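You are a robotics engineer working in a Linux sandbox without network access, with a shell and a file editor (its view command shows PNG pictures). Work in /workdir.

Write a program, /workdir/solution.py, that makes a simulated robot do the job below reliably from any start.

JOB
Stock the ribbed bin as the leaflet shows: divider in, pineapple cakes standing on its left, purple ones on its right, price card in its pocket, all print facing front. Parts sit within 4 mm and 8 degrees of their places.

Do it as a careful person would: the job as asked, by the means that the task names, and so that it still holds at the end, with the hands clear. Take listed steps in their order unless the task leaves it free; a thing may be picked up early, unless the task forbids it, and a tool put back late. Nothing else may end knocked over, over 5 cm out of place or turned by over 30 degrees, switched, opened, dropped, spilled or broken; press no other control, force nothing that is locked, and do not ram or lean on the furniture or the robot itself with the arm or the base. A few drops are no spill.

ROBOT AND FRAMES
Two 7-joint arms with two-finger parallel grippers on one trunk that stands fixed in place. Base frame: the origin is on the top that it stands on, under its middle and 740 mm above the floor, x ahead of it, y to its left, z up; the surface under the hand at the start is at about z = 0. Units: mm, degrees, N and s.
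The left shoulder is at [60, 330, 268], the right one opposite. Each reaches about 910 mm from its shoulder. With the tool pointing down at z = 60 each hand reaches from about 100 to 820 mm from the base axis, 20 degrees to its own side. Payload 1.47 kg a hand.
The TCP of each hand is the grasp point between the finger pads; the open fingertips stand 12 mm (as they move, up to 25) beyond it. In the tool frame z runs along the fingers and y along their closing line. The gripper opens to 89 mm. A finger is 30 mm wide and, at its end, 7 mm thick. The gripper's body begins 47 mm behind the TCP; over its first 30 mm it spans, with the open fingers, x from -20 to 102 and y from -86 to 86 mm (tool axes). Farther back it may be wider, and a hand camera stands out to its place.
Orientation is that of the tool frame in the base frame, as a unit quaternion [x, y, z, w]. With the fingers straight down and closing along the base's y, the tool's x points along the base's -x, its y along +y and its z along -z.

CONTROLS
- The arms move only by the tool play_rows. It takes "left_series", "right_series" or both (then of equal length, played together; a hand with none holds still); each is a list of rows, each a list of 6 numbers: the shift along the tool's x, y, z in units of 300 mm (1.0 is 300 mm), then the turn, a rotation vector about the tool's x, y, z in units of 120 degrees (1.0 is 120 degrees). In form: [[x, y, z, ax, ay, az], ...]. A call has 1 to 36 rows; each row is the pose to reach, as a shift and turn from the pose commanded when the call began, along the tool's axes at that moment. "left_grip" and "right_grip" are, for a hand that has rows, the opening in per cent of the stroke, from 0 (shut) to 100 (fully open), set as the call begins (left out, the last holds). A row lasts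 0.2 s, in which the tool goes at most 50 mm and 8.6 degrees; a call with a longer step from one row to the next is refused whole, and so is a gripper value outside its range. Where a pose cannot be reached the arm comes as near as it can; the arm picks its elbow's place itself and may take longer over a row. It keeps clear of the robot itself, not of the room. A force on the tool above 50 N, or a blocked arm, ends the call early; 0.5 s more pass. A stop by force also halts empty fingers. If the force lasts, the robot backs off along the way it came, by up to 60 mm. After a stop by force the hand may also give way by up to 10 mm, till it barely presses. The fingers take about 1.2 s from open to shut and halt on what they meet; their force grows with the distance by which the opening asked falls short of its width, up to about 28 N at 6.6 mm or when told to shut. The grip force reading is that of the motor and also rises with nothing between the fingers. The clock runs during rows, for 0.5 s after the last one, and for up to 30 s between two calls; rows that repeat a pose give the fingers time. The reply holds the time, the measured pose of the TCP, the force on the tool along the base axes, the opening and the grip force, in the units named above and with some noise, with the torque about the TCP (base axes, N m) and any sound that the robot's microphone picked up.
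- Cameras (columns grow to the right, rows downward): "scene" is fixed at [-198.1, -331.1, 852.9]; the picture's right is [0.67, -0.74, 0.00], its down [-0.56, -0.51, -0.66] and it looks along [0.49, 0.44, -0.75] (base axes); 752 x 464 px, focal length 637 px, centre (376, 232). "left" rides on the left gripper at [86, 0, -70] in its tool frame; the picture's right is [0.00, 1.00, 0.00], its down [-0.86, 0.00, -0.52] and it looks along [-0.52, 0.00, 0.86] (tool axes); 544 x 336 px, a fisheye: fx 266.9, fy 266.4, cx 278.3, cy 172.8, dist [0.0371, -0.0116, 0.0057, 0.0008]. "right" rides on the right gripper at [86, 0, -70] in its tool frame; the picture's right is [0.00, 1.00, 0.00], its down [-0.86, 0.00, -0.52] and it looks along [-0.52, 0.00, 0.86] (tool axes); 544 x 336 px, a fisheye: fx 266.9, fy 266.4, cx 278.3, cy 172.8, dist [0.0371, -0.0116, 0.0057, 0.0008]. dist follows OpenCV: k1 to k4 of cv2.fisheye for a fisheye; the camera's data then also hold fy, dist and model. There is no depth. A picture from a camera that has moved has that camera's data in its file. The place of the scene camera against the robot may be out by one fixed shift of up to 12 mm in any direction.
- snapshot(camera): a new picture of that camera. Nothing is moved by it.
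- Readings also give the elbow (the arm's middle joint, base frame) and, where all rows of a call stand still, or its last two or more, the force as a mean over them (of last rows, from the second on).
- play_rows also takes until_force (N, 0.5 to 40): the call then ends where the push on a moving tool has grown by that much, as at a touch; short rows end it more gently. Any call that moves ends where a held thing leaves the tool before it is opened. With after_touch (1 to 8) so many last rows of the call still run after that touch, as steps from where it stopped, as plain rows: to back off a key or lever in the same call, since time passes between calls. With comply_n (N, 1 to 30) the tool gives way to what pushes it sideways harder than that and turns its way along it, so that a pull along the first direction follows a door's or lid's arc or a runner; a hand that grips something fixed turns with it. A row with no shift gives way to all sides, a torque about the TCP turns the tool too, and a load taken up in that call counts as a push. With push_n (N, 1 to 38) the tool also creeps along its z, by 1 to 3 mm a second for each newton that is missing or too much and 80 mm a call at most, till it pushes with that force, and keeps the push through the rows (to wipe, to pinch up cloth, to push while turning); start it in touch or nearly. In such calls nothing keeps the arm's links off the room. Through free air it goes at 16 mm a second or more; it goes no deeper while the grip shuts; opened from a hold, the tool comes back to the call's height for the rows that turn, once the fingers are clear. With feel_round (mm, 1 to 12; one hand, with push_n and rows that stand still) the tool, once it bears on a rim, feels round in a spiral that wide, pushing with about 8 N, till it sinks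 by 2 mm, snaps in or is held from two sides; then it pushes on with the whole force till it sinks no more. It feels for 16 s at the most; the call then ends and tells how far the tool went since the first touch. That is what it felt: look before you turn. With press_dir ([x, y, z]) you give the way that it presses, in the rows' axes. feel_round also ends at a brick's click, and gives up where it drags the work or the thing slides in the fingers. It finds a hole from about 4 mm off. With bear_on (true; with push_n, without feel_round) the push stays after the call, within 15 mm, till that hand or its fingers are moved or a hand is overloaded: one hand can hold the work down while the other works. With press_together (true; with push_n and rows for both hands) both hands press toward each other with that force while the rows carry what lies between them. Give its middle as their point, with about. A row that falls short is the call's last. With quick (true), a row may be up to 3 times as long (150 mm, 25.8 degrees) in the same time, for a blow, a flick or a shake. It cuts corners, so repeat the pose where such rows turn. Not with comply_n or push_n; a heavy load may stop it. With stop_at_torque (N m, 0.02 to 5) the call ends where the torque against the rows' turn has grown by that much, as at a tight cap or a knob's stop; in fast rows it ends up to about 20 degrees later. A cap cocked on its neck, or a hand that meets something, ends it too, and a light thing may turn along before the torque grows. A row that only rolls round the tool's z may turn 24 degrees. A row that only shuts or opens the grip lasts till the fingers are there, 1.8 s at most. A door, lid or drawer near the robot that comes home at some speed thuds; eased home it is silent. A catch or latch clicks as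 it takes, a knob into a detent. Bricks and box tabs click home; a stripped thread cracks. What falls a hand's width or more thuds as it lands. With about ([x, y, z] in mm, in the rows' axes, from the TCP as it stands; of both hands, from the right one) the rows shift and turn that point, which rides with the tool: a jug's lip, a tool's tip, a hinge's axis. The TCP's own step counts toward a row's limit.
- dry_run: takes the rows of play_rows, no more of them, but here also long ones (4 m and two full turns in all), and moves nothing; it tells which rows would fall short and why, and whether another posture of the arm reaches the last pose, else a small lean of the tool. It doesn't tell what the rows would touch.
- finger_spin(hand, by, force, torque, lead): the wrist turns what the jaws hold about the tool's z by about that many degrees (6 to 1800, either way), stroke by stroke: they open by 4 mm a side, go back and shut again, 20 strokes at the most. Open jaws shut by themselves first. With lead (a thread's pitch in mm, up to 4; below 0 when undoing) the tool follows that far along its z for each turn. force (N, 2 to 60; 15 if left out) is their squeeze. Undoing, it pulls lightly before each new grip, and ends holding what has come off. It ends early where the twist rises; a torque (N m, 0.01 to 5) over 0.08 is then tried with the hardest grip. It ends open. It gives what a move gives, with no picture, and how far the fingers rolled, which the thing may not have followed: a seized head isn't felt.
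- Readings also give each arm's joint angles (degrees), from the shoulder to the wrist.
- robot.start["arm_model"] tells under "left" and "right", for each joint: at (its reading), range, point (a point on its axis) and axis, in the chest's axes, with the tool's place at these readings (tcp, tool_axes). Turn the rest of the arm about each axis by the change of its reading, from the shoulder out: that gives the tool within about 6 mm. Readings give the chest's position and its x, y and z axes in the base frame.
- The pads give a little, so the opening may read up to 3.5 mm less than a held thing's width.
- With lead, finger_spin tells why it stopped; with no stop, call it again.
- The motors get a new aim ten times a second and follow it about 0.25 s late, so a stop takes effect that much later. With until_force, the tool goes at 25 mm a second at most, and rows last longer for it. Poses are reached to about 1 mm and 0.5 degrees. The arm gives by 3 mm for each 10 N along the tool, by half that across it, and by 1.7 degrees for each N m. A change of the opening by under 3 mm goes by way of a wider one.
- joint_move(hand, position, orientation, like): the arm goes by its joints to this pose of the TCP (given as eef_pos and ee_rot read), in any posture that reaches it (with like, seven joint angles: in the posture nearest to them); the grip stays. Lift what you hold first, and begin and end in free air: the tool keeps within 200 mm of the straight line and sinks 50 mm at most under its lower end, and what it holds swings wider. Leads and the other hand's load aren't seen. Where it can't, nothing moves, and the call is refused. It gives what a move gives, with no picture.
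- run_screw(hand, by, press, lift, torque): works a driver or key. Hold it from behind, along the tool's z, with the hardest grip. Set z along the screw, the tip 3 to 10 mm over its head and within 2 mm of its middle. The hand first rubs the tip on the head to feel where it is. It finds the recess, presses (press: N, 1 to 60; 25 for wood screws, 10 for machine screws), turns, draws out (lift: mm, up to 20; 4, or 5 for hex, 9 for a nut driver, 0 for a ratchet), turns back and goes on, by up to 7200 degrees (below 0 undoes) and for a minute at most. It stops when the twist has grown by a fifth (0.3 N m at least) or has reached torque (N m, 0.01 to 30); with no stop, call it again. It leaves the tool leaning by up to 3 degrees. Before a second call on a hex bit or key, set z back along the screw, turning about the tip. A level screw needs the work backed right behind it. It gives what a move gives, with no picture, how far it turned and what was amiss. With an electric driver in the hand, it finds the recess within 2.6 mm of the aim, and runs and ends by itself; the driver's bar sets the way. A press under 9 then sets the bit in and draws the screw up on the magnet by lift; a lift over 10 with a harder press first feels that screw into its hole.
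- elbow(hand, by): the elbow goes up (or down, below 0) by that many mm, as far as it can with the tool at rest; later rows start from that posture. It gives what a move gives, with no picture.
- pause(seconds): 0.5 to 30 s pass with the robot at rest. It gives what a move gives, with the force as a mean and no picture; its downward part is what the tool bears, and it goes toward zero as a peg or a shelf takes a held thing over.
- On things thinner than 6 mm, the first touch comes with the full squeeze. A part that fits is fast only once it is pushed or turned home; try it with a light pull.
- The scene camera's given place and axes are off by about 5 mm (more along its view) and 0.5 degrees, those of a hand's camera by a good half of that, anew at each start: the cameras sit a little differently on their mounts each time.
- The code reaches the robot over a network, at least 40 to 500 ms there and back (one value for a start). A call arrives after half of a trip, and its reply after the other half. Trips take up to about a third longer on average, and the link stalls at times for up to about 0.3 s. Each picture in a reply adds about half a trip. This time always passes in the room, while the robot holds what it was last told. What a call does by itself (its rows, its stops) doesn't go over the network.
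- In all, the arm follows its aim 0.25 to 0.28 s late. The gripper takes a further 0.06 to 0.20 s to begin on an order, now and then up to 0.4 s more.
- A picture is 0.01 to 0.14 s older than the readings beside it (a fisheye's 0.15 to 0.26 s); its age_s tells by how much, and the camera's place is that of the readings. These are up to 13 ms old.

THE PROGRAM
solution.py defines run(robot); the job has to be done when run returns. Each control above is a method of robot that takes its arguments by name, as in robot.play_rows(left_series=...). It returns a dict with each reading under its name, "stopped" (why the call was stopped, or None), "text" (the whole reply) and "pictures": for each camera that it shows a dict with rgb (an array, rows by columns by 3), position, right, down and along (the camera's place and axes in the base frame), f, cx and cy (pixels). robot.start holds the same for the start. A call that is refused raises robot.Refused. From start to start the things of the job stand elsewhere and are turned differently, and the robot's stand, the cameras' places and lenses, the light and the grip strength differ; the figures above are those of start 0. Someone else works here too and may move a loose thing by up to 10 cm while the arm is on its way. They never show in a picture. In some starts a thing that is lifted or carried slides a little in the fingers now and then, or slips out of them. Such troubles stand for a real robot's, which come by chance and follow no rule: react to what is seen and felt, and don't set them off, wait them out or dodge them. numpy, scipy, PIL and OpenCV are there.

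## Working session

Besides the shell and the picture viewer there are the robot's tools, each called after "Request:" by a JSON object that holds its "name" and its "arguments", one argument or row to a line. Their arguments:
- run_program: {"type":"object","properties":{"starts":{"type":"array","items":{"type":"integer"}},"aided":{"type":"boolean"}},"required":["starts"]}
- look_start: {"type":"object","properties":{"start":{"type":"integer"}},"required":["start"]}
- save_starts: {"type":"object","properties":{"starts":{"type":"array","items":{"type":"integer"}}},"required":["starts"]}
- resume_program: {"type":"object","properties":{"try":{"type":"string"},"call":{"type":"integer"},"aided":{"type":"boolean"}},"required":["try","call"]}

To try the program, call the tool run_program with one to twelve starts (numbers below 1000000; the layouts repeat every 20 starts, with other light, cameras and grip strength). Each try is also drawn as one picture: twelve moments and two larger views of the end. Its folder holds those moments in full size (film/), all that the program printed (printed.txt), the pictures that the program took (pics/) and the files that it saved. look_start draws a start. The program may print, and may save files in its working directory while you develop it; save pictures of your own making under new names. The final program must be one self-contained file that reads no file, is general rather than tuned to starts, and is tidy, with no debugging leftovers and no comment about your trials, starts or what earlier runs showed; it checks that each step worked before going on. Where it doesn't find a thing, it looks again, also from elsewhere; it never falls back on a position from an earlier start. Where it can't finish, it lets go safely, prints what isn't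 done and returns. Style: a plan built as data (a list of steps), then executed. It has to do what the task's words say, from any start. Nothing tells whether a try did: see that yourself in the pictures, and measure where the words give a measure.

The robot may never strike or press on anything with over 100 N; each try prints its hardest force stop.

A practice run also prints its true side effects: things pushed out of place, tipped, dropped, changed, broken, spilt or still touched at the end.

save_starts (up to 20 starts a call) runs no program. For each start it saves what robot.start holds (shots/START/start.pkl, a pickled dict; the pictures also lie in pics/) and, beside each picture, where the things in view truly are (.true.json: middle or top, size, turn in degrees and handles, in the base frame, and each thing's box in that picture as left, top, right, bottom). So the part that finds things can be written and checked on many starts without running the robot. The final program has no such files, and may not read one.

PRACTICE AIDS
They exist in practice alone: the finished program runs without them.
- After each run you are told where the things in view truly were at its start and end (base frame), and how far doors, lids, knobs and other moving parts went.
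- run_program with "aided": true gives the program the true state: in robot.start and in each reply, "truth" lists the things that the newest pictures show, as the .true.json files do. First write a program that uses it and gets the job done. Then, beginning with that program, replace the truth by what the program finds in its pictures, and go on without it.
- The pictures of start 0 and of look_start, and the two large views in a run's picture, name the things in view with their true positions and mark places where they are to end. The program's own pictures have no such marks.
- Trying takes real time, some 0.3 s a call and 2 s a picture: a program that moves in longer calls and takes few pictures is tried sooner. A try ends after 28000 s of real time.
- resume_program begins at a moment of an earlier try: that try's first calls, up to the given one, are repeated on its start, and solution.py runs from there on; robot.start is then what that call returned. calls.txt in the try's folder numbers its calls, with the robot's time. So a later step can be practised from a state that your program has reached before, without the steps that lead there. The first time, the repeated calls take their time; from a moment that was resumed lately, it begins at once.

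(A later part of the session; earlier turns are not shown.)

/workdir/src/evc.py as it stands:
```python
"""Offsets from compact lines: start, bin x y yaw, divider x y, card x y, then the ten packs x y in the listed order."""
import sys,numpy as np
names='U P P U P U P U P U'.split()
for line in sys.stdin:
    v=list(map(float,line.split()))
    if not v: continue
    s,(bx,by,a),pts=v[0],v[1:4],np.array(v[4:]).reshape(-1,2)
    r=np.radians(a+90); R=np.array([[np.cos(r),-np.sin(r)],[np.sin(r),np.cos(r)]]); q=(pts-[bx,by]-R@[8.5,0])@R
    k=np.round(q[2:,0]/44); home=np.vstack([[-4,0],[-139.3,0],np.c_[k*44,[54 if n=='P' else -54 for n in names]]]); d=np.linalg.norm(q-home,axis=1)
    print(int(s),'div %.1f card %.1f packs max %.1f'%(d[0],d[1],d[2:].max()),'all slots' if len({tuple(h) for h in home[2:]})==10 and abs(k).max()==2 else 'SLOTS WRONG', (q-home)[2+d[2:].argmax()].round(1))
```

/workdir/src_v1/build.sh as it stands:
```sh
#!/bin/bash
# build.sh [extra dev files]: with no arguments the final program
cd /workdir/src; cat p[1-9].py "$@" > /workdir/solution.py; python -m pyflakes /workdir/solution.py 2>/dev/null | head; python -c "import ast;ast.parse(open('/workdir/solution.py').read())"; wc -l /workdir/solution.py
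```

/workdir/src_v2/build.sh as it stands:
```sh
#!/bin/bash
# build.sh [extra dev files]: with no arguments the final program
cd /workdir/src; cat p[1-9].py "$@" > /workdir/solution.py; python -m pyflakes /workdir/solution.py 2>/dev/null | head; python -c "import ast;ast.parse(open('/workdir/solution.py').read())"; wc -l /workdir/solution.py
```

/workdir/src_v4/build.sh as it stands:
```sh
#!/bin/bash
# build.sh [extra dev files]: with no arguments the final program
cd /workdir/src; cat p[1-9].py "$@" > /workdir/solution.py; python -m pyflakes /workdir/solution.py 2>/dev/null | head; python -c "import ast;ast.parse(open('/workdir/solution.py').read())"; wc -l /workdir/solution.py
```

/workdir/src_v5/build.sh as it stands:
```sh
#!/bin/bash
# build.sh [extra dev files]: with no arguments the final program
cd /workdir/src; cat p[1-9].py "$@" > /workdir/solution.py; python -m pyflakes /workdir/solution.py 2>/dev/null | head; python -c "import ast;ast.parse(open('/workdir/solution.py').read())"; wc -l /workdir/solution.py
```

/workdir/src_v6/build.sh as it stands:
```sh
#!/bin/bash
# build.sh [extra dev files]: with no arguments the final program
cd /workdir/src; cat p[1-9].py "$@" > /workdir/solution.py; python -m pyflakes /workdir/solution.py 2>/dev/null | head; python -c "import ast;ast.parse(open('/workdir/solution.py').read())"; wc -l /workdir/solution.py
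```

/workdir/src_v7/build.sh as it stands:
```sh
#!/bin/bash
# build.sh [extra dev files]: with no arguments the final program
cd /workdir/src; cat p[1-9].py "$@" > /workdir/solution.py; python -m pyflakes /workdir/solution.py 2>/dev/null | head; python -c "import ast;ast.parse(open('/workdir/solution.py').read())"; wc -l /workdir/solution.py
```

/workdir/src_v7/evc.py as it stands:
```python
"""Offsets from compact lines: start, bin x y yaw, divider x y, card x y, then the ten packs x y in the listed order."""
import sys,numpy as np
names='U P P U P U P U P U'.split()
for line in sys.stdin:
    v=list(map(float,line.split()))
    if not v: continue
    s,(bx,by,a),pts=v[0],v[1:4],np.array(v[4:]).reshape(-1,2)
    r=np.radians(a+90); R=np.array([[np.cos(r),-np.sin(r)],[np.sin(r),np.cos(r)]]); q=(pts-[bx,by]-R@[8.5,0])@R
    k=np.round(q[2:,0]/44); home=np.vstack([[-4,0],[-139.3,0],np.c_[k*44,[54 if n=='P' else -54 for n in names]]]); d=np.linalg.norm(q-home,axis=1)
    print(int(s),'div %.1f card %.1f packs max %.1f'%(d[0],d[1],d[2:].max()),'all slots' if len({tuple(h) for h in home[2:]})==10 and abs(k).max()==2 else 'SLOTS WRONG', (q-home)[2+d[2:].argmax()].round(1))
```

```bash
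cd /workdir; for s in 2070 2060 2071 2074; do echo == $s; grep -vE "^Done|cal |stock" runs/049_start$s/printed.txt | cut -c1-200; done; python src/dip.py 5 049; python src/evc.py <<'E'
2070 266 82 -82 269 82 136 64 283 30 268 138 224 132 326 36 179 125 370 43 355 149 239 24 312 144 193 18
2060 264 110 -99 268 110 135 130 177 69 282 163 238 170 222 62 192 176 265 55 368 149 309 50 325 157 353 43
2071 236 39 -77 241 41 109 9 299 -1 276 103 232 93 344 8 318 114 170 -32 146 74 215 -21 190 85 258 -10
2074 264 163 -94.4 269 162 134 174 181 114 278 215 234 220 225 111 190 223 269 110 321 212 357 101 366 208 313 106
E
```

```text
== 2070
    pick divider [274.2, 459.0, 52.0, 91.7] left 90 0 off 0 -> True gap 3.3 t=90
    pick pineapple [240.5, -145.3, 45.0, 0.2] right -90 0 off 0 -> True gap 30.1 t=137
    pick pineapple [328.6, -145.4, 45.0, 0.1] right -90 0 off 0 -> True gap 29.8 t=167
    measure pineapple True [44.0, 56.0, 41.0, 0.0]
    pick pineapple [233.1, 356.2, 45.0, 1.8] left 90 15 off 0 -> True gap 29.9 t=204
    pick pineapple [277.0, 358.4, 45.0, -178.2] left 90 0 off 0 -> True gap 29.9 t=238
    pick pineapple [364.2, 361.4, 45.0, 1.7] left 90 0 off 0 -> True gap 30.1 t=269
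    measure purple True [-88.0, 36.5, 45.0, -180.0]
    pick purple [197.5, -143.7, 45.0, 179.7] left -90 40 off -14 -> True gap 29.8 t=300
    pick purple [240.6, -145.5, 45.0, -179.8] right 90 0 off 0 -> True gap 30.0 t=337
    pick purple [320.3, 359.9, 45.0, 1.8] left 90 0 off 0 -> True gap 30.0 t=374
   #238 pick.can_reach left hand would fall short: row 1 (row 1: the arm would meet the robot's body; short by 55.0 mm and 0.0 degrees; no clear posture reaches the last pose from here; it does with t
    pick purple [187.6, 354.3, 45.0, 1.9] left -90 40 off -14 -> False gap 34.2 t=401
    pick purple [189.9, 354.3, 45.0, 1.8] left 90 40 off 14 -> True gap 29.9 t=417
    pick purple [276.7, 358.1, 45.0, 1.8] left 90 0 off 0 -> True gap 29.9 t=448
    pick purple [284.8, -145.5, 45.0, 0.2] right -90 0 off 0 -> True gap 30.0 t=485
    pick purple [372.8, -145.2, 45.0, 0.2] right -90 0 off 0 -> True gap 30.0 t=515
    pick card [285.3, -244.2, 37.0, -89.9] right -90 0 off -22 -> True gap 1.4 t=547
calls 344
                                                                                                                                                                                                        
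== 2060
    pick divider [286.0, 426.2, 52.0, 90.0] left 90 0 off 0 -> True gap 3.0 t=87
    measure pineapple True [-44.0, 36.5, 45.0, 0.0]
    pick pineapple [241.0, -144.1, 45.0, 0.2] right -90 0 off 0 -> True gap 29.8 t=129
    pick pineapple [328.8, -145.4, 45.0, -0.0] right -90 0 off 0 -> True gap 29.9 t=161
    measure pineapple True [44.0, 55.5, 41.0, 0.0]
    pick pineapple [240.6, 325.2, 45.0, 0.0] left 90 15 off 0 -> True gap 30.0 t=197
   #147 pick.can_reach left hand would fall short: row 1 (row 1: the arm would meet the robot's body; short by 76.0 mm and 65.0 degrees; another posture of the arm reaches the last pose)
   #148 pick.can_reach left hand would fall short: row 1 (row 1: the arm would meet the robot's body; short by 55.0 mm and 58.0 degrees; another posture of the arm reaches the last pose)
    pick pineapple [284.8, 325.8, 45.0, -179.9] left 90 0 off 0 -> True gap 30.1 t=227
    pick pineapple [372.6, 325.6, 45.0, 0.1] left 90 0 off 0 -> True gap 30.1 t=257
    pick purple [196.3, 325.1, 45.0, 0.2] left 90 40 off 14 -> True gap 30.0 t=285
    pick purple [373.0, -145.1, 45.0, 0.0] right -90 0 off 0 -> True gap 30.0 t=319
    measure purple True [-88.0, 36.5, 45.0, -180.0]
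    pick purple [196.4, -143.1, 45.0, -179.8] left -90 40 off -14 -> True gap 29.8 t=351
    pick purple [285.3, -145.6, 45.0, 0.0] right -90 0 off 0 -> True gap 29.9 t=385
    pick purple [240.9, -143.5, 45.0, 179.9] right -90 0 off 0 -> True gap 29.6 t=416
    measure purple True [0.0, -50.2, 41.0, 0.0]
    measure purple True [0.0, -50.2, 41.0, 0.0]
    pick purple [264.3, 60.1, 41.0, -8.5] left 90 0 off 0 -> True gap 29.9 t=451
    pick purple [328.4, 325.8, 45.0, 0.1] left 90 0 off 0 -> True gap 30.0 t=468
    pick purple [284.5, 325.8, 45.0, 0.1] left 90 0 off 0 -> True gap 30.0 t=495
    pick card [285.5, -243.7, 37.0, -90.0] right 90 0 off -22 -> True gap 1.4 t=529
calls 366
                                                                                                                                                                                                        
== 2071
    pick divider [285.5, 375.7, 52.0, 89.4] left 90 0 off 0 -> True gap 3.0 t=82
    pick pineapple [373.0, 275.5, 45.0, -0.5] left 90 0 off 0 -> True gap 30.1 t=120
    measure pineapple True [88.0, 51.5, 41.0, 0.0]
    measure pineapple True [88.0, 51.5, 41.0, 0.0]
    pick pineapple [316.3, 111.2, 41.0, 12.9] left 90 0 off 0 -> True gap 30.0 t=145
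    pick pineapple [241.2, 275.2, 45.0, -0.5] left 90 0 off 0 -> True gap 30.2 t=165
    pick pineapple [285.4, 274.7, 45.0, 179.5] left 90 0 off 0 -> True gap 30.1 t=198
    pick pineapple [328.7, -195.7, 45.0, 0.0] right -90 0 off 0 -> True gap 29.7 t=232
    pick pineapple [240.8, -195.5, 45.0, 0.1] right -90 0 off 0 -> True gap 30.1 t=263
    measure pineapple True [-88.0, 56.2, 41.0, 0.0]
    measure pineapple True [-88.0, 56.2, 41.0, 0.0]
    pick pineapple [144.1, 75.0, 41.0, 12.9] left 90 0 off 0 -> True gap 30.1 t=295
    pick purple [195.8, 274.2, 45.0, -0.4] left -90 40 off -14 -> True gap 30.3 t=315
    measure purple True [-88.0, 36.8, 45.0, -180.0]
    pick purple [197.1, -193.2, 45.0, -179.9] right -90 40 off -14 -> True gap 29.9 t=350
    pick purple [328.8, 275.3, 45.0, -0.5] left 90 0 off 0 -> True gap 29.9 t=384
    measure purple True [88.0, -55.5, 41.0, 0.0]
    pick purple [241.0, 275.5, 45.0, -0.5] left 90 0 off 0 -> True gap 30.0 t=412
    pick purple [372.8, -195.7, 45.0, 0.1] right -90 0 off 0 -> True gap 30.2 t=444
    pick purple [284.8, -195.7, 45.0, 0.1] right -90 0 off 0 -> True gap 29.8 t=471
   #337 pick.can_reach right hand would fall short: row 1 (row 1: joint 2, 7 at its end (1 is at the shoulder); short by 98.0 mm and 76.0 degrees; another posture of the arm reaches the last pose)
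   #338 pick.can_reach right hand would fall short: row 1 (row 1: the arm would meet the robot's body; short by 80.0 mm and 74.0 degrees; another posture of the arm reaches the last pose)
    pick purple [241.0, -194.2, 45.0, -179.9] right -90 0 off 0 -> True gap 29.9 t=500
    measure purple True [-88.0, -51.5, 41.0, 0.0]
    measure purple True [-88.0, -51.5, 41.0, 0.0]
    pick purple [170.0, -29.2, 41.0, 12.6] left 90 0 off 0 -> True gap 30.0 t=536
    pick card [285.4, -294.4, 37.0, -90.0] right -90 0 off -22 -> True gap 1.5 t=558
calls 398
                                                                                                                                                                                                        
== 2074
    pick divider [285.5, 476.2, 52.0, 89.7] left 90 0 off 0 -> True gap 2.5 t=84
    measure pineapple True [44.0, 36.5, 45.0, 0.0]
    pick pineapple [327.9, -94.1, 45.0, 0.3] right -90 0 off 0 -> True gap 30.1 t=127
    measure pineapple True [-44.0, 36.8, 45.0, 0.0]
    pick pineapple [240.6, -93.7, 45.0, 0.3] right -90 0 off 0 -> True gap 30.3 t=159
   #123 pick.can_reach left hand would fall short: row 1 (row 1: the arm would meet the robot's body; short by 65.0 mm and 59.0 degrees; another posture of the arm reaches the last pose)
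   #124 pick.can_reach left hand would fall short: row 1 (row 1: the arm would meet the robot's body; short by 51.0 mm and 56.0 degrees; another posture of the arm reaches the last pose)
    pick pineapple [285.1, 375.4, 45.0, 179.8] left 90 0 off 0 -> True gap 29.9 t=192
   #128 place.bring.rise.move t=194 at [285.2, 375.4, 187.0] STOP stopped in row 9 (left hand): the held thing left the tool; the comman []
The pineapple slipped out of the fingers.
    sight 4 views [284, 375, 47] n[-1.0, 0.01, -0.04] top[-0.04, 0.02, 1.0] score 1914
    slotted in brown tray
    pick pineapple [240.9, 375.4, 45.0, -0.2] left 90 0 off 0 -> True gap 29.8 t=241
   #174 pick.can_reach left hand would fall short: row 1 (row 1: the arm would meet the robot's body; short by 82.0 mm and 72.0 degrees; another posture of the arm reaches the last pose)
   #175 pick.can_reach left hand would fall short: row 1 (row 1: the arm would meet the robot's body; short by 70.0 mm and 75.0 degrees; another posture of the arm reaches the last pose)
    pick pineapple [284.9, 375.8, 45.0, 179.8] left 90 0 off 0 -> True gap 30.0 t=270
    pick pineapple [372.8, 375.3, 45.0, -0.1] left -90 15 off 0 -> True gap 29.7 t=302
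    pick purple [284.3, -95.5, 45.0, 0.3] right -90 0 off 0 -> True gap 30.0 t=336
    pick purple [197.3, -94.9, 45.0, 179.9] left -90 40 off -14 -> True gap 29.9 t=369
    pick purple [372.3, -95.2, 45.0, 0.3] right -90 0 off 0 -> True gap 29.7 t=404
    pick purple [240.8, -94.3, 45.0, -179.7] right -90 0 off 0 -> True gap 29.9 t=435
   #295 pick.can_reach left hand would fall short: row 1 (row 1: the arm would meet the robot's body; short by 55.0 mm and 0.0 degrees; no clear posture reaches the last pose from here; it does with t
    pick purple [196.6, 375.2, 45.0, -0.2] left -90 40 off -14 -> False gap 34.1 t=465
    pick purple [197.4, 375.0, 45.0, -0.2] left 90 40 off 14 -> True gap 30.2 t=479
    pick purple [328.8, 375.3, 45.0, -0.2] left 90 0 off 0 -> True gap 30.1 t=508
    pick purple [284.8, 375.2, 45.0, -0.2] left 90 0 off 0 -> True gap 30.1 t=537
    pick card [285.3, -194.7, 37.0, -90.2] left 90 0 off -22 -> True gap 1.6 t=566
   #368 place.lower.press t=580 at [132.0, 151.2, 94.6] STOP  []
calls 382
                                                                                                                                                                                                        
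held 56
   123 130 0492060 349 place.bring.travel r held 1 tilt 0>0 [199.0, 50.0] [-23, 51, 78, -37, 20, -15, 318]
   129 129 0492060 64 place.bring.travel l held 3 tilt 0>0 [264.0, 110.0] [54, 14, 15, -8, 10, -6, 53]
   129 129 0492060 153 place.bring.travel l held 30 tilt 0>0 [236.0, 170.0] [43, 4, -2, -2, -1, -2, -147]
   129 129 0492060 254 place.bring.travel r held 30 tilt 0>0 [308.0, 48.0] [5, 33, 12, -29, 5, -4, 22]
   129 129 0492070 60 place.bring.travel l held 3 tilt 0>0 [274.0, 459.0] [68, 18, 12, -11, 9, -7, 79]
empty 193
   130 156 0492070 239 hover.travel l empty tilt 40>40 [156.0, 346.0] [-73, 7, -33, -5, 30, -5, -273]
   131 156 0492074 296 hover.travel l empty tilt 40>40 [159.0, 360.0] [-77, 20, -24, -11, 38, -8, -277]
   138 156 0492071 213 hover.travel l empty tilt 0>40 [182.0, 185.0] [-17, 3, 5, 1, -24, 27, 159]
   139 156 0492060 181 hover.travel l empty tilt 0>40 [209.0, 287.0] [-85, 7, -16, 0, 16, 20, -86]
   142 157 0492074 315 hover.travel l empty tilt 40>0 [294.0, 386.0] [25, -13, 8, 5, -31, -18, 46]
2070 div 1.6 card 0.5 packs max 2.0 all slots [1.7 1. ]
2060 div 0.8 card 0.5 packs max 2.6 all slots [1.9 1.7]
2071 div 1.2 card 0.7 packs max 2.3 all slots [1.9 1.3]
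2074 div 0.8 card 1.1 packs max 2.2 all slots [ 1.7 -1.3]
```

```bash
cd /workdir/src; ./build.sh; cp ../solution.py ../solution_050.py; cp -r ../src ../src_v8; awk 'length>120{print FILENAME": "FNR}' ../solution.py
```

```text
1678 /workdir/solution.py
```

Request:
{"name": "run_program", "arguments": {
  "starts": [2110,2111,2112,2113,2114,2115,2116,2117,2118,2119]
}}

```text
start 2110: the program ran to its end; ended at 489 s after 308 calls; force stops 0; side effects: none; picture: runs/050_start2110/film.png
truly, at the start (base frame, mm): ribbed cake bin middle [262.0, 82.0, 53.0], turned -82.0 degrees; bin divider middle [273.0, 459.0, 52.0], turned -88.0 degrees; sleeved price card middle [285.0, -245.0, 37.0], turned -180.0 degrees; purple yam cake pack middle [189.0, 355.0, 45.0], turned -88.0 degrees; pineapple cake pack middle [233.0, 357.0, 45.0], turned -88.0 degrees; pineapple cake pack middle [277.0, 358.0, 45.0], turned 92.0 degrees; purple yam cake pack middle [321.0, 360.0, 45.0], turned -88.0 degrees; pineapple cake pack middle [365.0, 362.0, 45.0], turned -88.0 degrees; purple yam cake pack middle [197.0, -145.0, 45.0], turned 90.0 degrees; pineapple cake pack middle [241.0, -145.0, 45.0], turned -90.0 degrees; purple yam cake pack middle [285.0, -145.0, 45.0], turned -90.0 degrees; pineapple cake pack middle [329.0, -145.0, 45.0], turned -90.0 degrees; purple yam cake pack middle [373.0, -145.0, 45.0], turned -90.0 degrees; cake display leaflet middle [530.0, 79.0, 133.0], turned -91.0 degrees; brown cake tray middle [276.0, 393.0, 23.0], turned -88.0 degrees; blue cake tray middle [285.0, -180.0, 23.0], turned -90.0 degrees
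truly, at the end (base frame, mm): ribbed cake bin middle [266.0, 83.0, 53.0], turned -82.0 degrees; bin divider middle [271.0, 83.0, 48.0], turned -82.0 degrees; sleeved price card middle [136.0, 66.0, 65.0], turned -82.0 degrees; purple yam cake pack middle [283.0, 31.0, 41.0], turned -82.0 degrees; pineapple cake pack middle [268.0, 139.0, 41.0], turned -82.0 degrees; pineapple cake pack middle [181.0, 125.0, 41.0], turned -82.0 degrees; purple yam cake pack middle [327.0, 35.0, 41.0], turned -82.0 degrees; pineapple cake pack middle [225.0, 131.0, 41.0], turned -82.0 degrees; purple yam cake pack middle [370.0, 41.0, 41.0], turned -82.0 degrees; pineapple cake pack middle [356.0, 150.0, 41.0], turned -82.0 degrees; purple yam cake pack middle [195.0, 20.0, 41.0], turned -82.0 degrees; pineapple cake pack middle [312.0, 144.0, 41.0], turned -82.0 degrees; purple yam cake pack middle [240.0, 25.0, 41.0], turned -82.0 degrees; brown cake tray middle [276.0, 393.0, 23.0], turned -88.0 degrees; blue cake tray middle [285.0, -179.0, 23.0], turned -90.0 degrees
Done: divider in its guides
Done: pineapple cake in slot 5 from the front
Done: pineapple cake in slot 4 from the front
Done: pineapple cake in slot 3 from the front
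Done: pineapple cake in slot 2 from the front
Done: pineapple cake in slot 1 from the front
Done: purple cake in slot 5 from the front
Done: purple cake in slot 4 from the front
Done: purple cake in slot 3 from the front
Done: purple cake in slot 2 from the front
Done: purple cake in slot 1 from the front
Done: price card in its pocket

start 2111: the program ran to its end; ended at 465 s after 306 calls; force stops 0; side effects: none; picture: runs/050_start2111/film.png
truly, at the start (base frame, mm): ribbed cake bin middle [230.0, 38.0, 53.0], turned -76.0 degrees; bin divider middle [285.0, 376.0, 52.0], turned -90.0 degrees; sleeved price card middle [285.0, -295.0, 37.0], turned -180.0 degrees; purple yam cake pack middle [197.0, 275.0, 45.0], turned -90.0 degrees; pineapple cake pack middle [241.0, 275.0, 45.0], turned -90.0 degrees; pineapple cake pack middle [285.0, 275.0, 45.0], turned 90.0 degrees; purple yam cake pack middle [329.0, 275.0, 45.0], turned -90.0 degrees; pineapple cake pack middle [373.0, 275.0, 45.0], turned -90.0 degrees; purple yam cake pack middle [197.0, -195.0, 45.0], turned 90.0 degrees; pineapple cake pack middle [241.0, -195.0, 45.0], turned -90.0 degrees; purple yam cake pack middle [285.0, -195.0, 45.0], turned -90.0 degrees; pineapple cake pack middle [329.0, -195.0, 45.0], turned -90.0 degrees; purple yam cake pack middle [373.0, -195.0, 45.0], turned -90.0 degrees; brown cake tray middle [285.0, 310.0, 23.0], turned -90.0 degrees; cake display leaflet middle [526.0, 40.0, 133.0], turned -90.0 degrees; blue cake tray middle [285.0, -230.0, 23.0], turned -90.0 degrees
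truly, at the end (base frame, mm): ribbed cake bin middle [235.0, 38.0, 53.0], turned -76.0 degrees; bin divider middle [239.0, 40.0, 48.0], turned -76.0 degrees; sleeved price card middle [108.0, 7.0, 65.0], turned -76.0 degrees; purple yam cake pack middle [342.0, 10.0, 41.0], turned -76.0 degrees; pineapple cake pack middle [274.0, 104.0, 41.0], turned -76.0 degrees; pineapple cake pack middle [189.0, 84.0, 41.0], turned -76.0 degrees; purple yam cake pack middle [257.0, -11.0, 41.0], turned -76.0 degrees; pineapple cake pack middle [317.0, 114.0, 41.0], turned -76.0 degrees; purple yam cake pack middle [300.0, -1.0, 41.0], turned -76.0 degrees; pineapple cake pack middle [231.0, 94.0, 41.0], turned -76.0 degrees; purple yam cake pack middle [214.0, -21.0, 41.0], turned -76.0 degrees; pineapple cake pack middle [146.0, 72.0, 41.0], turned -76.0 degrees; purple yam cake pack middle [171.0, -31.0, 41.0], turned -76.0 degrees; blue cake tray middle [285.0, -229.0, 23.0], turned -90.0 degrees; brown cake tray middle [285.0, 310.0, 23.0], turned -90.0 degrees
Done: divider in its guides
Done: pineapple cake in slot 5 from the front
Done: pineapple cake in slot 4 from the front
Done: pineapple cake in slot 3 from the front
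Done: pineapple cake in slot 2 from the front
Done: pineapple cake in slot 1 from the front
Done: purple cake in slot 5 from the front
Done: purple cake in slot 4 from the front
Done: purple cake in slot 3 from the front
Done: purple cake in slot 2 from the front
Done: purple cake in slot 1 from the front
Done: price card in its pocket

start 2112: the program ran to its end; ended at 605 s after 416 calls; force stops 0; side effects: none; picture: runs/050_start2112/film.png
truly, at the start (base frame, mm): ribbed cake bin middle [314.0, 105.0, 53.0], turned -87.0 degrees; bin divider middle [335.0, 426.0, 52.0], turned -90.0 degrees; sleeved price card middle [335.0, -245.0, 37.0], turned -180.0 degrees; purple yam cake pack middle [247.0, 325.0, 45.0], turned -90.0 degrees; pineapple cake pack middle [291.0, 325.0, 45.0], turned -90.0 degrees; pineapple cake pack middle [335.0, 325.0, 45.0], turned 90.0 degrees; purple yam cake pack middle [379.0, 325.0, 45.0], turned -90.0 degrees; pineapple cake pack middle [423.0, 325.0, 45.0], turned -90.0 degrees; purple yam cake pack middle [247.0, -145.0, 45.0], turned 90.0 degrees; pineapple cake pack middle [291.0, -145.0, 45.0], turned -90.0 degrees; purple yam cake pack middle [335.0, -145.0, 45.0], turned -90.0 degrees; pineapple cake pack middle [379.0, -145.0, 45.0], turned -90.0 degrees; purple yam cake pack middle [423.0, -145.0, 45.0], turned -90.0 degrees; cake display leaflet middle [576.0, 90.0, 133.0], turned -90.0 degrees; brown cake tray middle [335.0, 360.0, 23.0], turned -90.0 degrees; blue cake tray middle [335.0, -180.0, 23.0], turned -90.0 degrees
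truly, at the end (base frame, mm): ribbed cake bin middle [318.0, 106.0, 53.0], turned -87.0 degrees; bin divider middle [323.0, 107.0, 48.0], turned -87.0 degrees; sleeved price card middle [188.0, 101.0, 65.0], turned -87.0 degrees; purple yam cake pack middle [286.0, 50.0, 41.0], turned -87.0 degrees; pineapple cake pack middle [325.0, 159.0, 41.0], turned -87.0 degrees; pineapple cake pack middle [281.0, 160.0, 41.0], turned -87.0 degrees; purple yam cake pack middle [241.0, 49.0, 41.0], turned -88.0 degrees; pineapple cake pack middle [235.0, 156.0, 41.0], turned -87.0 degrees; purple yam cake pack middle [330.0, 53.0, 41.0], turned -87.0 degrees; pineapple cake pack middle [413.0, 166.0, 41.0], turned -87.0 degrees; purple yam cake pack middle [418.0, 57.0, 41.0], turned -87.0 degrees; pineapple cake pack middle [369.0, 163.0, 41.0], turned -87.0 degrees; purple yam cake pack middle [374.0, 55.0, 41.0], turned -87.0 degrees; brown cake tray middle [335.0, 360.0, 23.0], turned -90.0 degrees; blue cake tray middle [335.0, -179.0, 23.0], turned -90.0 degrees
Done: divider in its guides
Done: pineapple cake in slot 5 from the front
Done: pineapple cake in slot 4 from the front
Done: pineapple cake in slot 3 from the front
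The pineapple slipped out of the fingers.
Done: pineapple cake in slot 2 from the front
Done: pineapple cake in slot 1 from the front
Done: purple cake in slot 5 from the front
The purple slipped out of the fingers.
The purple slipped out of the fingers.
Done: purple cake in slot 4 from the front
Done: purple cake in slot 3 from the front
Done: purple cake in slot 2 from the front
The purple slipped out of the fingers.
Done: purple cake in slot 1 from the front
Done: price card in its pocket

start 2113: the program ran to its end; ended at 493 s after 299 calls; force stops 0; side effects: none; picture: runs/050_start2113/film.png
truly, at the start (base frame, mm): ribbed cake bin middle [359.0, -42.0, 53.0], turned -86.0 degrees; bin divider middle [382.0, 318.0, 52.0], turned -92.0 degrees; sleeved price card middle [385.0, -345.0, 37.0], turned -180.0 degrees; purple yam cake pack middle [290.0, 220.0, 45.0], turned -92.0 degrees; pineapple cake pack middle [334.0, 218.0, 45.0], turned -92.0 degrees; pineapple cake pack middle [378.0, 217.0, 45.0], turned 88.0 degrees; purple yam cake pack middle [422.0, 215.0, 45.0], turned -92.0 degrees; pineapple cake pack middle [466.0, 213.0, 45.0], turned -92.0 degrees; purple yam cake pack middle [297.0, -245.0, 45.0], turned 90.0 degrees; pineapple cake pack middle [341.0, -245.0, 45.0], turned -90.0 degrees; purple yam cake pack middle [385.0, -245.0, 45.0], turned -90.0 degrees; pineapple cake pack middle [429.0, -245.0, 45.0], turned -90.0 degrees; purple yam cake pack middle [473.0, -245.0, 45.0], turned -90.0 degrees; blue cake tray middle [385.0, -280.0, 23.0], turned -90.0 degrees; cake display leaflet middle [626.0, -10.0, 133.0], turned -90.0 degrees; brown cake tray middle [380.0, 252.0, 23.0], turned -92.0 degrees
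truly, at the end (base frame, mm): ribbed cake bin middle [362.0, -42.0, 53.0], turned -86.0 degrees; bin divider middle [368.0, -41.0, 48.0], turned -86.0 degrees; sleeved price card middle [232.0, -52.0, 65.0], turned -86.0 degrees; purple yam cake pack middle [464.0, -88.0, 41.0], turned -86.0 degrees; pineapple cake pack middle [368.0, 13.0, 41.0], turned -86.0 degrees; pineapple cake pack middle [455.0, 20.0, 41.0], turned -86.0 degrees; purple yam cake pack middle [420.0, -92.0, 41.0], turned -86.0 degrees; pineapple cake pack middle [411.0, 16.0, 41.0], turned -86.0 degrees; purple yam cake pack middle [376.0, -94.0, 41.0], turned -86.0 degrees; pineapple cake pack middle [323.0, 10.0, 41.0], turned -86.0 degrees; purple yam cake pack middle [332.0, -98.0, 41.0], turned -86.0 degrees; pineapple cake pack middle [280.0, 7.0, 41.0], turned -86.0 degrees; purple yam cake pack middle [286.0, -101.0, 41.0], turned -86.0 degrees; blue cake tray middle [385.0, -278.0, 23.0], turned -90.0 degrees; brown cake tray middle [379.0, 252.0, 23.0], turned -92.0 degrees
Done: divider in its guides
Done: pineapple cake in slot 5 from the front
Done: pineapple cake in slot 4 from the front
Done: pineapple cake in slot 3 from the front
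Done: pineapple cake in slot 2 from the front
Done: pineapple cake in slot 1 from the front
Done: purple cake in slot 5 from the front
Done: purple cake in slot 4 from the front
Done: purple cake in slot 3 from the front
Done: purple cake in slot 2 from the front
Done: purple cake in slot 1 from the front
Done: price card in its pocket

start 2114: the program ran to its end; ended at 452 s after 300 calls; force stops 0; side effects: none; picture: runs/050_start2114/film.png
truly, at the start (base frame, mm): ribbed cake bin middle [258.0, 164.0, 53.0], turned -95.0 degrees; bin divider middle [285.0, 476.0, 52.0], turned -90.0 degrees; sleeved price card middle [285.0, -195.0, 37.0], turned -180.0 degrees; purple yam cake pack middle [197.0, 375.0, 45.0], turned -90.0 degrees; pineapple cake pack middle [241.0, 375.0, 45.0], turned -90.0 degrees; pineapple cake pack middle [285.0, 375.0, 45.0], turned 90.0 degrees; purple yam cake pack middle [329.0, 375.0, 45.0], turned -90.0 degrees; pineapple cake pack middle [373.0, 375.0, 45.0], turned -90.0 degrees; purple yam cake pack middle [197.0, -95.0, 45.0], turned 90.0 degrees; pineapple cake pack middle [241.0, -95.0, 45.0], turned -90.0 degrees; purple yam cake pack middle [285.0, -95.0, 45.0], turned -90.0 degrees; pineapple cake pack middle [329.0, -95.0, 45.0], turned -90.0 degrees; purple yam cake pack middle [373.0, -95.0, 45.0], turned -90.0 degrees; cake display leaflet middle [530.0, 118.0, 133.0], turned -89.0 degrees; brown cake tray middle [285.0, 410.0, 23.0], turned -90.0 degrees; blue cake tray middle [285.0, -130.0, 23.0], turned -90.0 degrees
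truly, at the end (base frame, mm): ribbed cake bin middle [263.0, 164.0, 53.0], turned -95.0 degrees; bin divider middle [267.0, 164.0, 48.0], turned -95.0 degrees; sleeved price card middle [133.0, 175.0, 65.0], turned -95.0 degrees; purple yam cake pack middle [224.0, 112.0, 41.0], turned -95.0 degrees; pineapple cake pack middle [277.0, 217.0, 41.0], turned -95.0 degrees; pineapple cake pack middle [233.0, 221.0, 41.0], turned -95.0 degrees; purple yam cake pack middle [178.0, 116.0, 41.0], turned -95.0 degrees; pineapple cake pack middle [187.0, 224.0, 41.0], turned -95.0 degrees; purple yam cake pack middle [355.0, 102.0, 41.0], turned -95.0 degrees; pineapple cake pack middle [365.0, 210.0, 41.0], turned -95.0 degrees; purple yam cake pack middle [312.0, 106.0, 41.0], turned -95.0 degrees; pineapple cake pack middle [320.0, 214.0, 41.0], turned -95.0 degrees; purple yam cake pack middle [268.0, 109.0, 41.0], turned -95.0 degrees; brown cake tray middle [285.0, 410.0, 23.0], turned -90.0 degrees; blue cake tray middle [285.0, -128.0, 23.0], turned -90.0 degrees
Done: divider in its guides
Done: pineapple cake in slot 5 from the front
Done: pineapple cake in slot 4 from the front
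Done: pineapple cake in slot 3 from the front
Done: pineapple cake in slot 2 from the front
Done: pineapple cake in slot 1 from the front
Done: purple cake in slot 5 from the front
Done: purple cake in slot 4 from the front
Done: purple cake in slot 3 from the front
Done: purple cake in slot 2 from the front
Done: purple cake in slot 1 from the front
Done: price card in its pocket

start 2115: the program ran to its end; ended at 473 s after 297 calls; force stops 0; side effects: none; picture: runs/050_start2115/film.png
truly, at the start (base frame, mm): ribbed cake bin middle [279.0, 190.0, 53.0], turned -102.0 degrees; bin divider middle [335.0, 526.0, 52.0], turned -90.0 degrees; sleeved price card middle [335.0, -145.0, 37.0], turned -180.0 degrees; purple yam cake pack middle [247.0, 425.0, 45.0], turned -90.0 degrees; pineapple cake pack middle [291.0, 425.0, 45.0], turned -90.0 degrees; pineapple cake pack middle [335.0, 425.0, 45.0], turned 90.0 degrees; purple yam cake pack middle [379.0, 425.0, 45.0], turned -90.0 degrees; pineapple cake pack middle [423.0, 425.0, 45.0], turned -90.0 degrees; purple yam cake pack middle [247.0, -45.0, 45.0], turned 90.0 degrees; pineapple cake pack middle [291.0, -45.0, 45.0], turned -90.0 degrees; purple yam cake pack middle [335.0, -45.0, 45.0], turned -90.0 degrees; pineapple cake pack middle [379.0, -45.0, 45.0], turned -90.0 degrees; purple yam cake pack middle [423.0, -45.0, 45.0], turned -90.0 degrees; brown cake tray middle [335.0, 460.0, 23.0], turned -90.0 degrees; cake display leaflet middle [576.0, 190.0, 133.0], turned -90.0 degrees; blue cake tray middle [335.0, -80.0, 23.0], turned -90.0 degrees
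truly, at the end (base frame, mm): ribbed cake bin middle [283.0, 189.0, 53.0], turned -102.0 degrees; bin divider middle [288.0, 188.0, 48.0], turned -102.0 degrees; sleeved price card middle [154.0, 217.0, 65.0], turned -102.0 degrees; purple yam cake pack middle [238.0, 143.0, 41.0], turned -102.0 degrees; pineapple cake pack middle [304.0, 240.0, 41.0], turned -102.0 degrees; pineapple cake pack middle [261.0, 249.0, 41.0], turned -102.0 degrees; purple yam cake pack middle [193.0, 153.0, 41.0], turned -102.0 degrees; pineapple cake pack middle [217.0, 259.0, 41.0], turned -102.0 degrees; purple yam cake pack middle [367.0, 116.0, 41.0], turned -102.0 degrees; pineapple cake pack middle [346.0, 231.0, 41.0], turned -102.0 degrees; purple yam cake pack middle [325.0, 125.0, 41.0], turned -102.0 degrees; pineapple cake pack middle [390.0, 221.0, 41.0], turned -102.0 degrees; purple yam cake pack middle [282.0, 135.0, 41.0], turned -102.0 degrees; brown cake tray middle [335.0, 460.0, 23.0], turned -90.0 degrees
Done: divider in its guides
Done: pineapple cake in slot 5 from the front
Done: pineapple cake in slot 4 from the front
Done: pineapple cake in slot 3 from the front
Done: pineapple cake in slot 2 from the front
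Done: pineapple cake in slot 1 from the front
Done: purple cake in slot 5 from the front
Done: purple cake in slot 4 from the front
Done: purple cake in slot 3 from the front
Done: purple cake in slot 2 from the front
Done: purple cake in slot 1 from the front
Done: price card in its pocket

start 2116: the program ran to its end; ended at 526 s after 299 calls; force stops 0; side effects: none; picture: runs/050_start2116/film.png
truly, at the start (base frame, mm): ribbed cake bin middle [359.0, 145.0, 53.0], turned -95.0 degrees; bin divider middle [383.0, 486.0, 52.0], turned -92.0 degrees; sleeved price card middle [385.0, -195.0, 37.0], turned -180.0 degrees; purple yam cake pack middle [292.0, 389.0, 45.0], turned -92.0 degrees; pineapple cake pack middle [336.0, 387.0, 45.0], turned -92.0 degrees; pineapple cake pack middle [380.0, 386.0, 45.0], turned 88.0 degrees; purple yam cake pack middle [424.0, 384.0, 45.0], turned -92.0 degrees; pineapple cake pack middle [468.0, 382.0, 45.0], turned -92.0 degrees; purple yam cake pack middle [297.0, -95.0, 45.0], turned 90.0 degrees; pineapple cake pack middle [341.0, -95.0, 45.0], turned -90.0 degrees; purple yam cake pack middle [385.0, -95.0, 45.0], turned -90.0 degrees; pineapple cake pack middle [429.0, -95.0, 45.0], turned -90.0 degrees; purple yam cake pack middle [473.0, -95.0, 45.0], turned -90.0 degrees; brown cake tray middle [381.0, 421.0, 23.0], turned -92.0 degrees; blue cake tray middle [385.0, -130.0, 23.0], turned -90.0 degrees; cake display leaflet middle [626.0, 140.0, 133.0], turned -90.0 degrees
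truly, at the end (base frame, mm): ribbed cake bin middle [363.0, 145.0, 53.0], turned -95.0 degrees; bin divider middle [368.0, 144.0, 48.0], turned -95.0 degrees; sleeved price card middle [232.0, 156.0, 65.0], turned -95.0 degrees; purple yam cake pack middle [279.0, 99.0, 41.0], turned -95.0 degrees; pineapple cake pack middle [288.0, 205.0, 41.0], turned -95.0 degrees; pineapple cake pack middle [377.0, 197.0, 41.0], turned -95.0 degrees; purple yam cake pack middle [324.0, 94.0, 41.0], turned -95.0 degrees; pineapple cake pack middle [333.0, 202.0, 41.0], turned -95.0 degrees; purple yam cake pack middle [412.0, 86.0, 41.0], turned -95.0 degrees; pineapple cake pack middle [464.0, 191.0, 41.0], turned -95.0 degrees; purple yam cake pack middle [368.0, 91.0, 41.0], turned -95.0 degrees; pineapple cake pack middle [420.0, 193.0, 41.0], turned -94.0 degrees; purple yam cake pack middle [456.0, 83.0, 41.0], turned -95.0 degrees; brown cake tray middle [381.0, 420.0, 23.0], turned -92.0 degrees; blue cake tray middle [385.0, -129.0, 23.0], turned -90.0 degrees
Done: divider in its guides
Done: pineapple cake in slot 5 from the front
Done: pineapple cake in slot 4 from the front
Done: pineapple cake in slot 3 from the front
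Done: pineapple cake in slot 2 from the front
Done: pineapple cake in slot 1 from the front
Done: purple cake in slot 5 from the front
Done: purple cake in slot 4 from the front
Done: purple cake in slot 3 from the front
Done: purple cake in slot 2 from the front
Done: purple cake in slot 1 from the front
Done: price card in its pocket

start 2117: the program ran to its end; ended at 451 s after 310 calls; force stops 0; side effects: none; picture: runs/050_start2117/film.png
truly, at the start (base frame, mm): ribbed cake bin middle [363.0, 202.0, 53.0], turned -99.0 degrees; bin divider middle [385.0, 526.0, 52.0], turned -90.0 degrees; sleeved price card middle [385.0, -145.0, 37.0], turned -180.0 degrees; purple yam cake pack middle [297.0, 425.0, 45.0], turned -90.0 degrees; pineapple cake pack middle [341.0, 425.0, 45.0], turned -90.0 degrees; pineapple cake pack middle [385.0, 425.0, 45.0], turned 90.0 degrees; purple yam cake pack middle [429.0, 425.0, 45.0], turned -90.0 degrees; pineapple cake pack middle [473.0, 425.0, 45.0], turned -90.0 degrees; purple yam cake pack middle [297.0, -45.0, 45.0], turned 90.0 degrees; pineapple cake pack middle [341.0, -45.0, 45.0], turned -90.0 degrees; purple yam cake pack middle [385.0, -45.0, 45.0], turned -90.0 degrees; pineapple cake pack middle [429.0, -45.0, 45.0], turned -90.0 degrees; purple yam cake pack middle [473.0, -45.0, 45.0], turned -90.0 degrees; brown cake tray middle [385.0, 460.0, 23.0], turned -90.0 degrees; blue cake tray middle [385.0, -80.0, 23.0], turned -90.0 degrees
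truly, at the end (base frame, mm): ribbed cake bin middle [367.0, 202.0, 53.0], turned -99.0 degrees; bin divider middle [372.0, 201.0, 48.0], turned -99.0 degrees; sleeved price card middle [237.0, 222.0, 65.0], turned -99.0 degrees; purple yam cake pack middle [325.0, 153.0, 41.0], turned -99.0 degrees; pineapple cake pack middle [472.0, 239.0, 41.0], turned -99.0 degrees; pineapple cake pack middle [296.0, 267.0, 41.0], turned -99.0 degrees; purple yam cake pack middle [280.0, 160.0, 41.0], turned -99.0 degrees; pineapple cake pack middle [342.0, 260.0, 41.0], turned -99.0 degrees; purple yam cake pack middle [412.0, 139.0, 41.0], turned -99.0 degrees; pineapple cake pack middle [428.0, 245.0, 41.0], turned -99.0 degrees; purple yam cake pack middle [455.0, 133.0, 41.0], turned -99.0 degrees; pineapple cake pack middle [385.0, 254.0, 41.0], turned -99.0 degrees; purple yam cake pack middle [369.0, 147.0, 41.0], turned -99.0 degrees; brown cake tray middle [385.0, 460.0, 23.0], turned -90.0 degrees
Done: divider in its guides
Done: pineapple cake in slot 5 from the front
Done: pineapple cake in slot 4 from the front
Done: pineapple cake in slot 3 from the front
Done: pineapple cake in slot 2 from the front
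Done: pineapple cake in slot 1 from the front
Done: purple cake in slot 5 from the front
Done: purple cake in slot 4 from the front
Done: purple cake in slot 3 from the front
Done: purple cake in slot 2 from the front
Done: purple cake in slot 1 from the front
Done: price card in its pocket

start 2118: the program ran to its end; ended at 532 s after 308 calls; force stops 0; side effects: none; picture: runs/050_start2118/film.png
truly, at the start (base frame, mm): ribbed cake bin middle [338.0, 152.0, 53.0], turned 108.0 degrees; bin divider middle [382.0, 487.0, 52.0], turned -92.0 degrees; sleeved price card middle [385.0, -195.0, 37.0], turned -180.0 degrees; purple yam cake pack middle [291.0, 389.0, 45.0], turned -92.0 degrees; pineapple cake pack middle [335.0, 387.0, 45.0], turned -92.0 degrees; pineapple cake pack middle [379.0, 386.0, 45.0], turned 88.0 degrees; purple yam cake pack middle [423.0, 384.0, 45.0], turned -92.0 degrees; pineapple cake pack middle [467.0, 383.0, 45.0], turned -92.0 degrees; purple yam cake pack middle [297.0, -95.0, 45.0], turned 90.0 degrees; pineapple cake pack middle [341.0, -95.0, 45.0], turned -90.0 degrees; purple yam cake pack middle [385.0, -95.0, 45.0], turned -90.0 degrees; pineapple cake pack middle [429.0, -95.0, 45.0], turned -90.0 degrees; purple yam cake pack middle [473.0, -95.0, 45.0], turned -90.0 degrees; blue cake tray middle [385.0, -130.0, 23.0], turned -90.0 degrees; cake display leaflet middle [626.0, 140.0, 133.0], turned -90.0 degrees; brown cake tray middle [380.0, 421.0, 23.0], turned -92.0 degrees
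truly, at the end (base frame, mm): ribbed cake bin middle [331.0, 150.0, 53.0], turned 108.0 degrees; bin divider middle [327.0, 149.0, 48.0], turned -72.0 degrees; sleeved price card middle [456.0, 192.0, 65.0], turned 108.0 degrees; purple yam cake pack middle [305.0, 198.0, 41.0], turned 108.0 degrees; pineapple cake pack middle [297.0, 82.0, 41.0], turned 108.0 degrees; pineapple cake pack middle [339.0, 95.0, 41.0], turned 108.0 degrees; purple yam cake pack middle [221.0, 171.0, 41.0], turned 108.0 degrees; pineapple cake pack middle [381.0, 109.0, 41.0], turned 108.0 degrees; purple yam cake pack middle [263.0, 186.0, 41.0], turned 108.0 degrees; pineapple cake pack middle [423.0, 123.0, 41.0], turned 109.0 degrees; purple yam cake pack middle [347.0, 212.0, 41.0], turned 108.0 degrees; pineapple cake pack middle [256.0, 68.0, 41.0], turned 108.0 degrees; purple yam cake pack middle [390.0, 226.0, 41.0], turned 108.0 degrees; brown cake tray middle [380.0, 421.0, 23.0], turned -92.0 degrees; blue cake tray middle [385.0, -129.0, 23.0], turned -90.0 degrees
Done: divider in its guides
Done: pineapple cake in slot 5 from the front
Done: pineapple cake in slot 4 from the front
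Done: pineapple cake in slot 3 from the front
Done: pineapple cake in slot 2 from the front
Done: pineapple cake in slot 1 from the front
Done: purple cake in slot 5 from the front
Done: purple cake in slot 4 from the front
Done: purple cake in slot 3 from the front
Done: purple cake in slot 2 from the front
Done: purple cake in slot 1 from the front
Done: price card in its pocket

start 2119: the program ran to its end; ended at 431 s after 298 calls; force stops 0; side effects: none; picture: runs/050_start2119/film.png
truly, at the start (base frame, mm): ribbed cake bin middle [300.0, 2.0, 53.0], turned -75.0 degrees; bin divider middle [332.0, 357.0, 52.0], turned -90.0 degrees; sleeved price card middle [335.0, -345.0, 37.0], turned -180.0 degrees; purple yam cake pack middle [244.0, 256.0, 45.0], turned -90.0 degrees; pineapple cake pack middle [288.0, 256.0, 45.0], turned -90.0 degrees; pineapple cake pack middle [332.0, 256.0, 45.0], turned 90.0 degrees; purple yam cake pack middle [376.0, 255.0, 45.0], turned -90.0 degrees; pineapple cake pack middle [420.0, 255.0, 45.0], turned -90.0 degrees; purple yam cake pack middle [247.0, -245.0, 45.0], turned 90.0 degrees; pineapple cake pack middle [291.0, -245.0, 45.0], turned -90.0 degrees; purple yam cake pack middle [335.0, -245.0, 45.0], turned -90.0 degrees; pineapple cake pack middle [379.0, -245.0, 45.0], turned -90.0 degrees; purple yam cake pack middle [423.0, -245.0, 45.0], turned -90.0 degrees; blue cake tray middle [335.0, -280.0, 23.0], turned -90.0 degrees; brown cake tray middle [332.0, 291.0, 23.0], turned -90.0 degrees; cake display leaflet middle [576.0, -10.0, 133.0], turned -90.0 degrees
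truly, at the end (base frame, mm): ribbed cake bin middle [305.0, 3.0, 53.0], turned -75.0 degrees; bin divider middle [309.0, 4.0, 48.0], turned -75.0 degrees; sleeved price card middle [179.0, -30.0, 65.0], turned -76.0 degrees; purple yam cake pack middle [371.0, -36.0, 41.0], turned -75.0 degrees; pineapple cake pack middle [301.0, 58.0, 41.0], turned -75.0 degrees; pineapple cake pack middle [386.0, 81.0, 41.0], turned -75.0 degrees; purple yam cake pack middle [414.0, -26.0, 41.0], turned -75.0 degrees; pineapple cake pack middle [342.0, 69.0, 41.0], turned -75.0 degrees; purple yam cake pack middle [285.0, -59.0, 41.0], turned -75.0 degrees; pineapple cake pack middle [258.0, 47.0, 41.0], turned -75.0 degrees; purple yam cake pack middle [328.0, -46.0, 41.0], turned -75.0 degrees; pineapple cake pack middle [215.0, 36.0, 41.0], turned -76.0 degrees; purple yam cake pack middle [241.0, -68.0, 41.0], turned -76.0 degrees; blue cake tray middle [335.0, -280.0, 23.0], turned -90.0 degrees; brown cake tray middle [332.0, 291.0, 23.0], turned -90.0 degrees
Done: divider in its guides
Done: pineapple cake in slot 5 from the front
Done: pineapple cake in slot 4 from the front
Done: pineapple cake in slot 3 from the front
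Done: pineapple cake in slot 2 from the front
Done: pineapple cake in slot 1 from the front
Done: purple cake in slot 5 from the front
Done: purple cake in slot 4 from the front
Done: purple cake in slot 3 from the front
Done: purple cake in slot 2 from the front
Done: purple cake in slot 1 from the front
Done: price card in its pocket
```

```bash
cd /workdir; cmp solution.py solution_050.py && echo same; python src/evc.py <<'E'
2110 266 83 -82 271 83 136 66 283 31 268 139 181 125 327 35 225 131 370 41 356 150 195 20 312 144 240 25
2111 235 38 -76 239 40 108 7 342 10 274 104 189 84 257 -11 317 114 300 -1 231 94 214 -21 146 72 171 -31
2112 318 106 -87 323 107 188 101 286 50 325 159 281 160 241 49 235 156 330 53 413 166 418 57 369 163 374 55
2113 362 -42 -86 368 -41 232 -52 464 -88 368 13 455 20 420 -92 411 16 376 -94 323 10 332 -98 280 7 286 -101
2114 263 164 -95 267 164 133 175 224 112 277 217 233 221 178 116 187 224 355 102 365 210 312 106 320 214 268 109
2115 283 189 -102 288 188 154 217 238 143 304 240 261 249 193 153 217 259 367 116 346 231 325 125 390 221 282 135
2116 363 145 -95 368 144 232 156 279 99 288 205 377 197 324 94 333 202 412 86 464 191 368 91 420 193 456 83
2117 367 202 -99 372 201 237 222 325 153 472 239 296 267 280 160 342 260 412 139 428 245 455 133 385 254 369 147
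2118 331 150 108 327 149 456 192 305 198 297 82 339 95 221 171 381 109 263 186 423 123 347 212 256 68 390 226
2119 305 3 -75 309 4 179 -30 371 -36 301 58 386 81 414 -26 342 69 285 -59 258 47 328 -46 215 36 241 -68
E
```

```text
same
2110 div 0.8 card 1.3 packs max 2.4 all slots [ 1.2 -2. ]
2111 div 1.0 card 0.6 packs max 2.7 all slots [2.  1.8]
2112 div 0.9 card 1.9 packs max 2.3 all slots [1.4 1.9]
2113 div 1.7 card 1.0 packs max 2.3 all slots [2. 1.]
2114 div 0.6 card 0.5 packs max 1.7 all slots [ 1.2 -1.2]
2115 div 0.6 card 1.3 packs max 2.0 all slots [1.7 1. ]
2116 div 0.8 card 0.8 packs max 1.6 all slots [1.5 0.3]
2117 div 0.6 card 0.9 packs max 2.2 all slots [ 1. -2.]
2118 div 0.5 card 1.7 packs max 1.6 all slots [ 1.  -1.3]
2119 div 0.4 card 0.9 packs max 2.6 all slots [ 1.3 -2.2]
```

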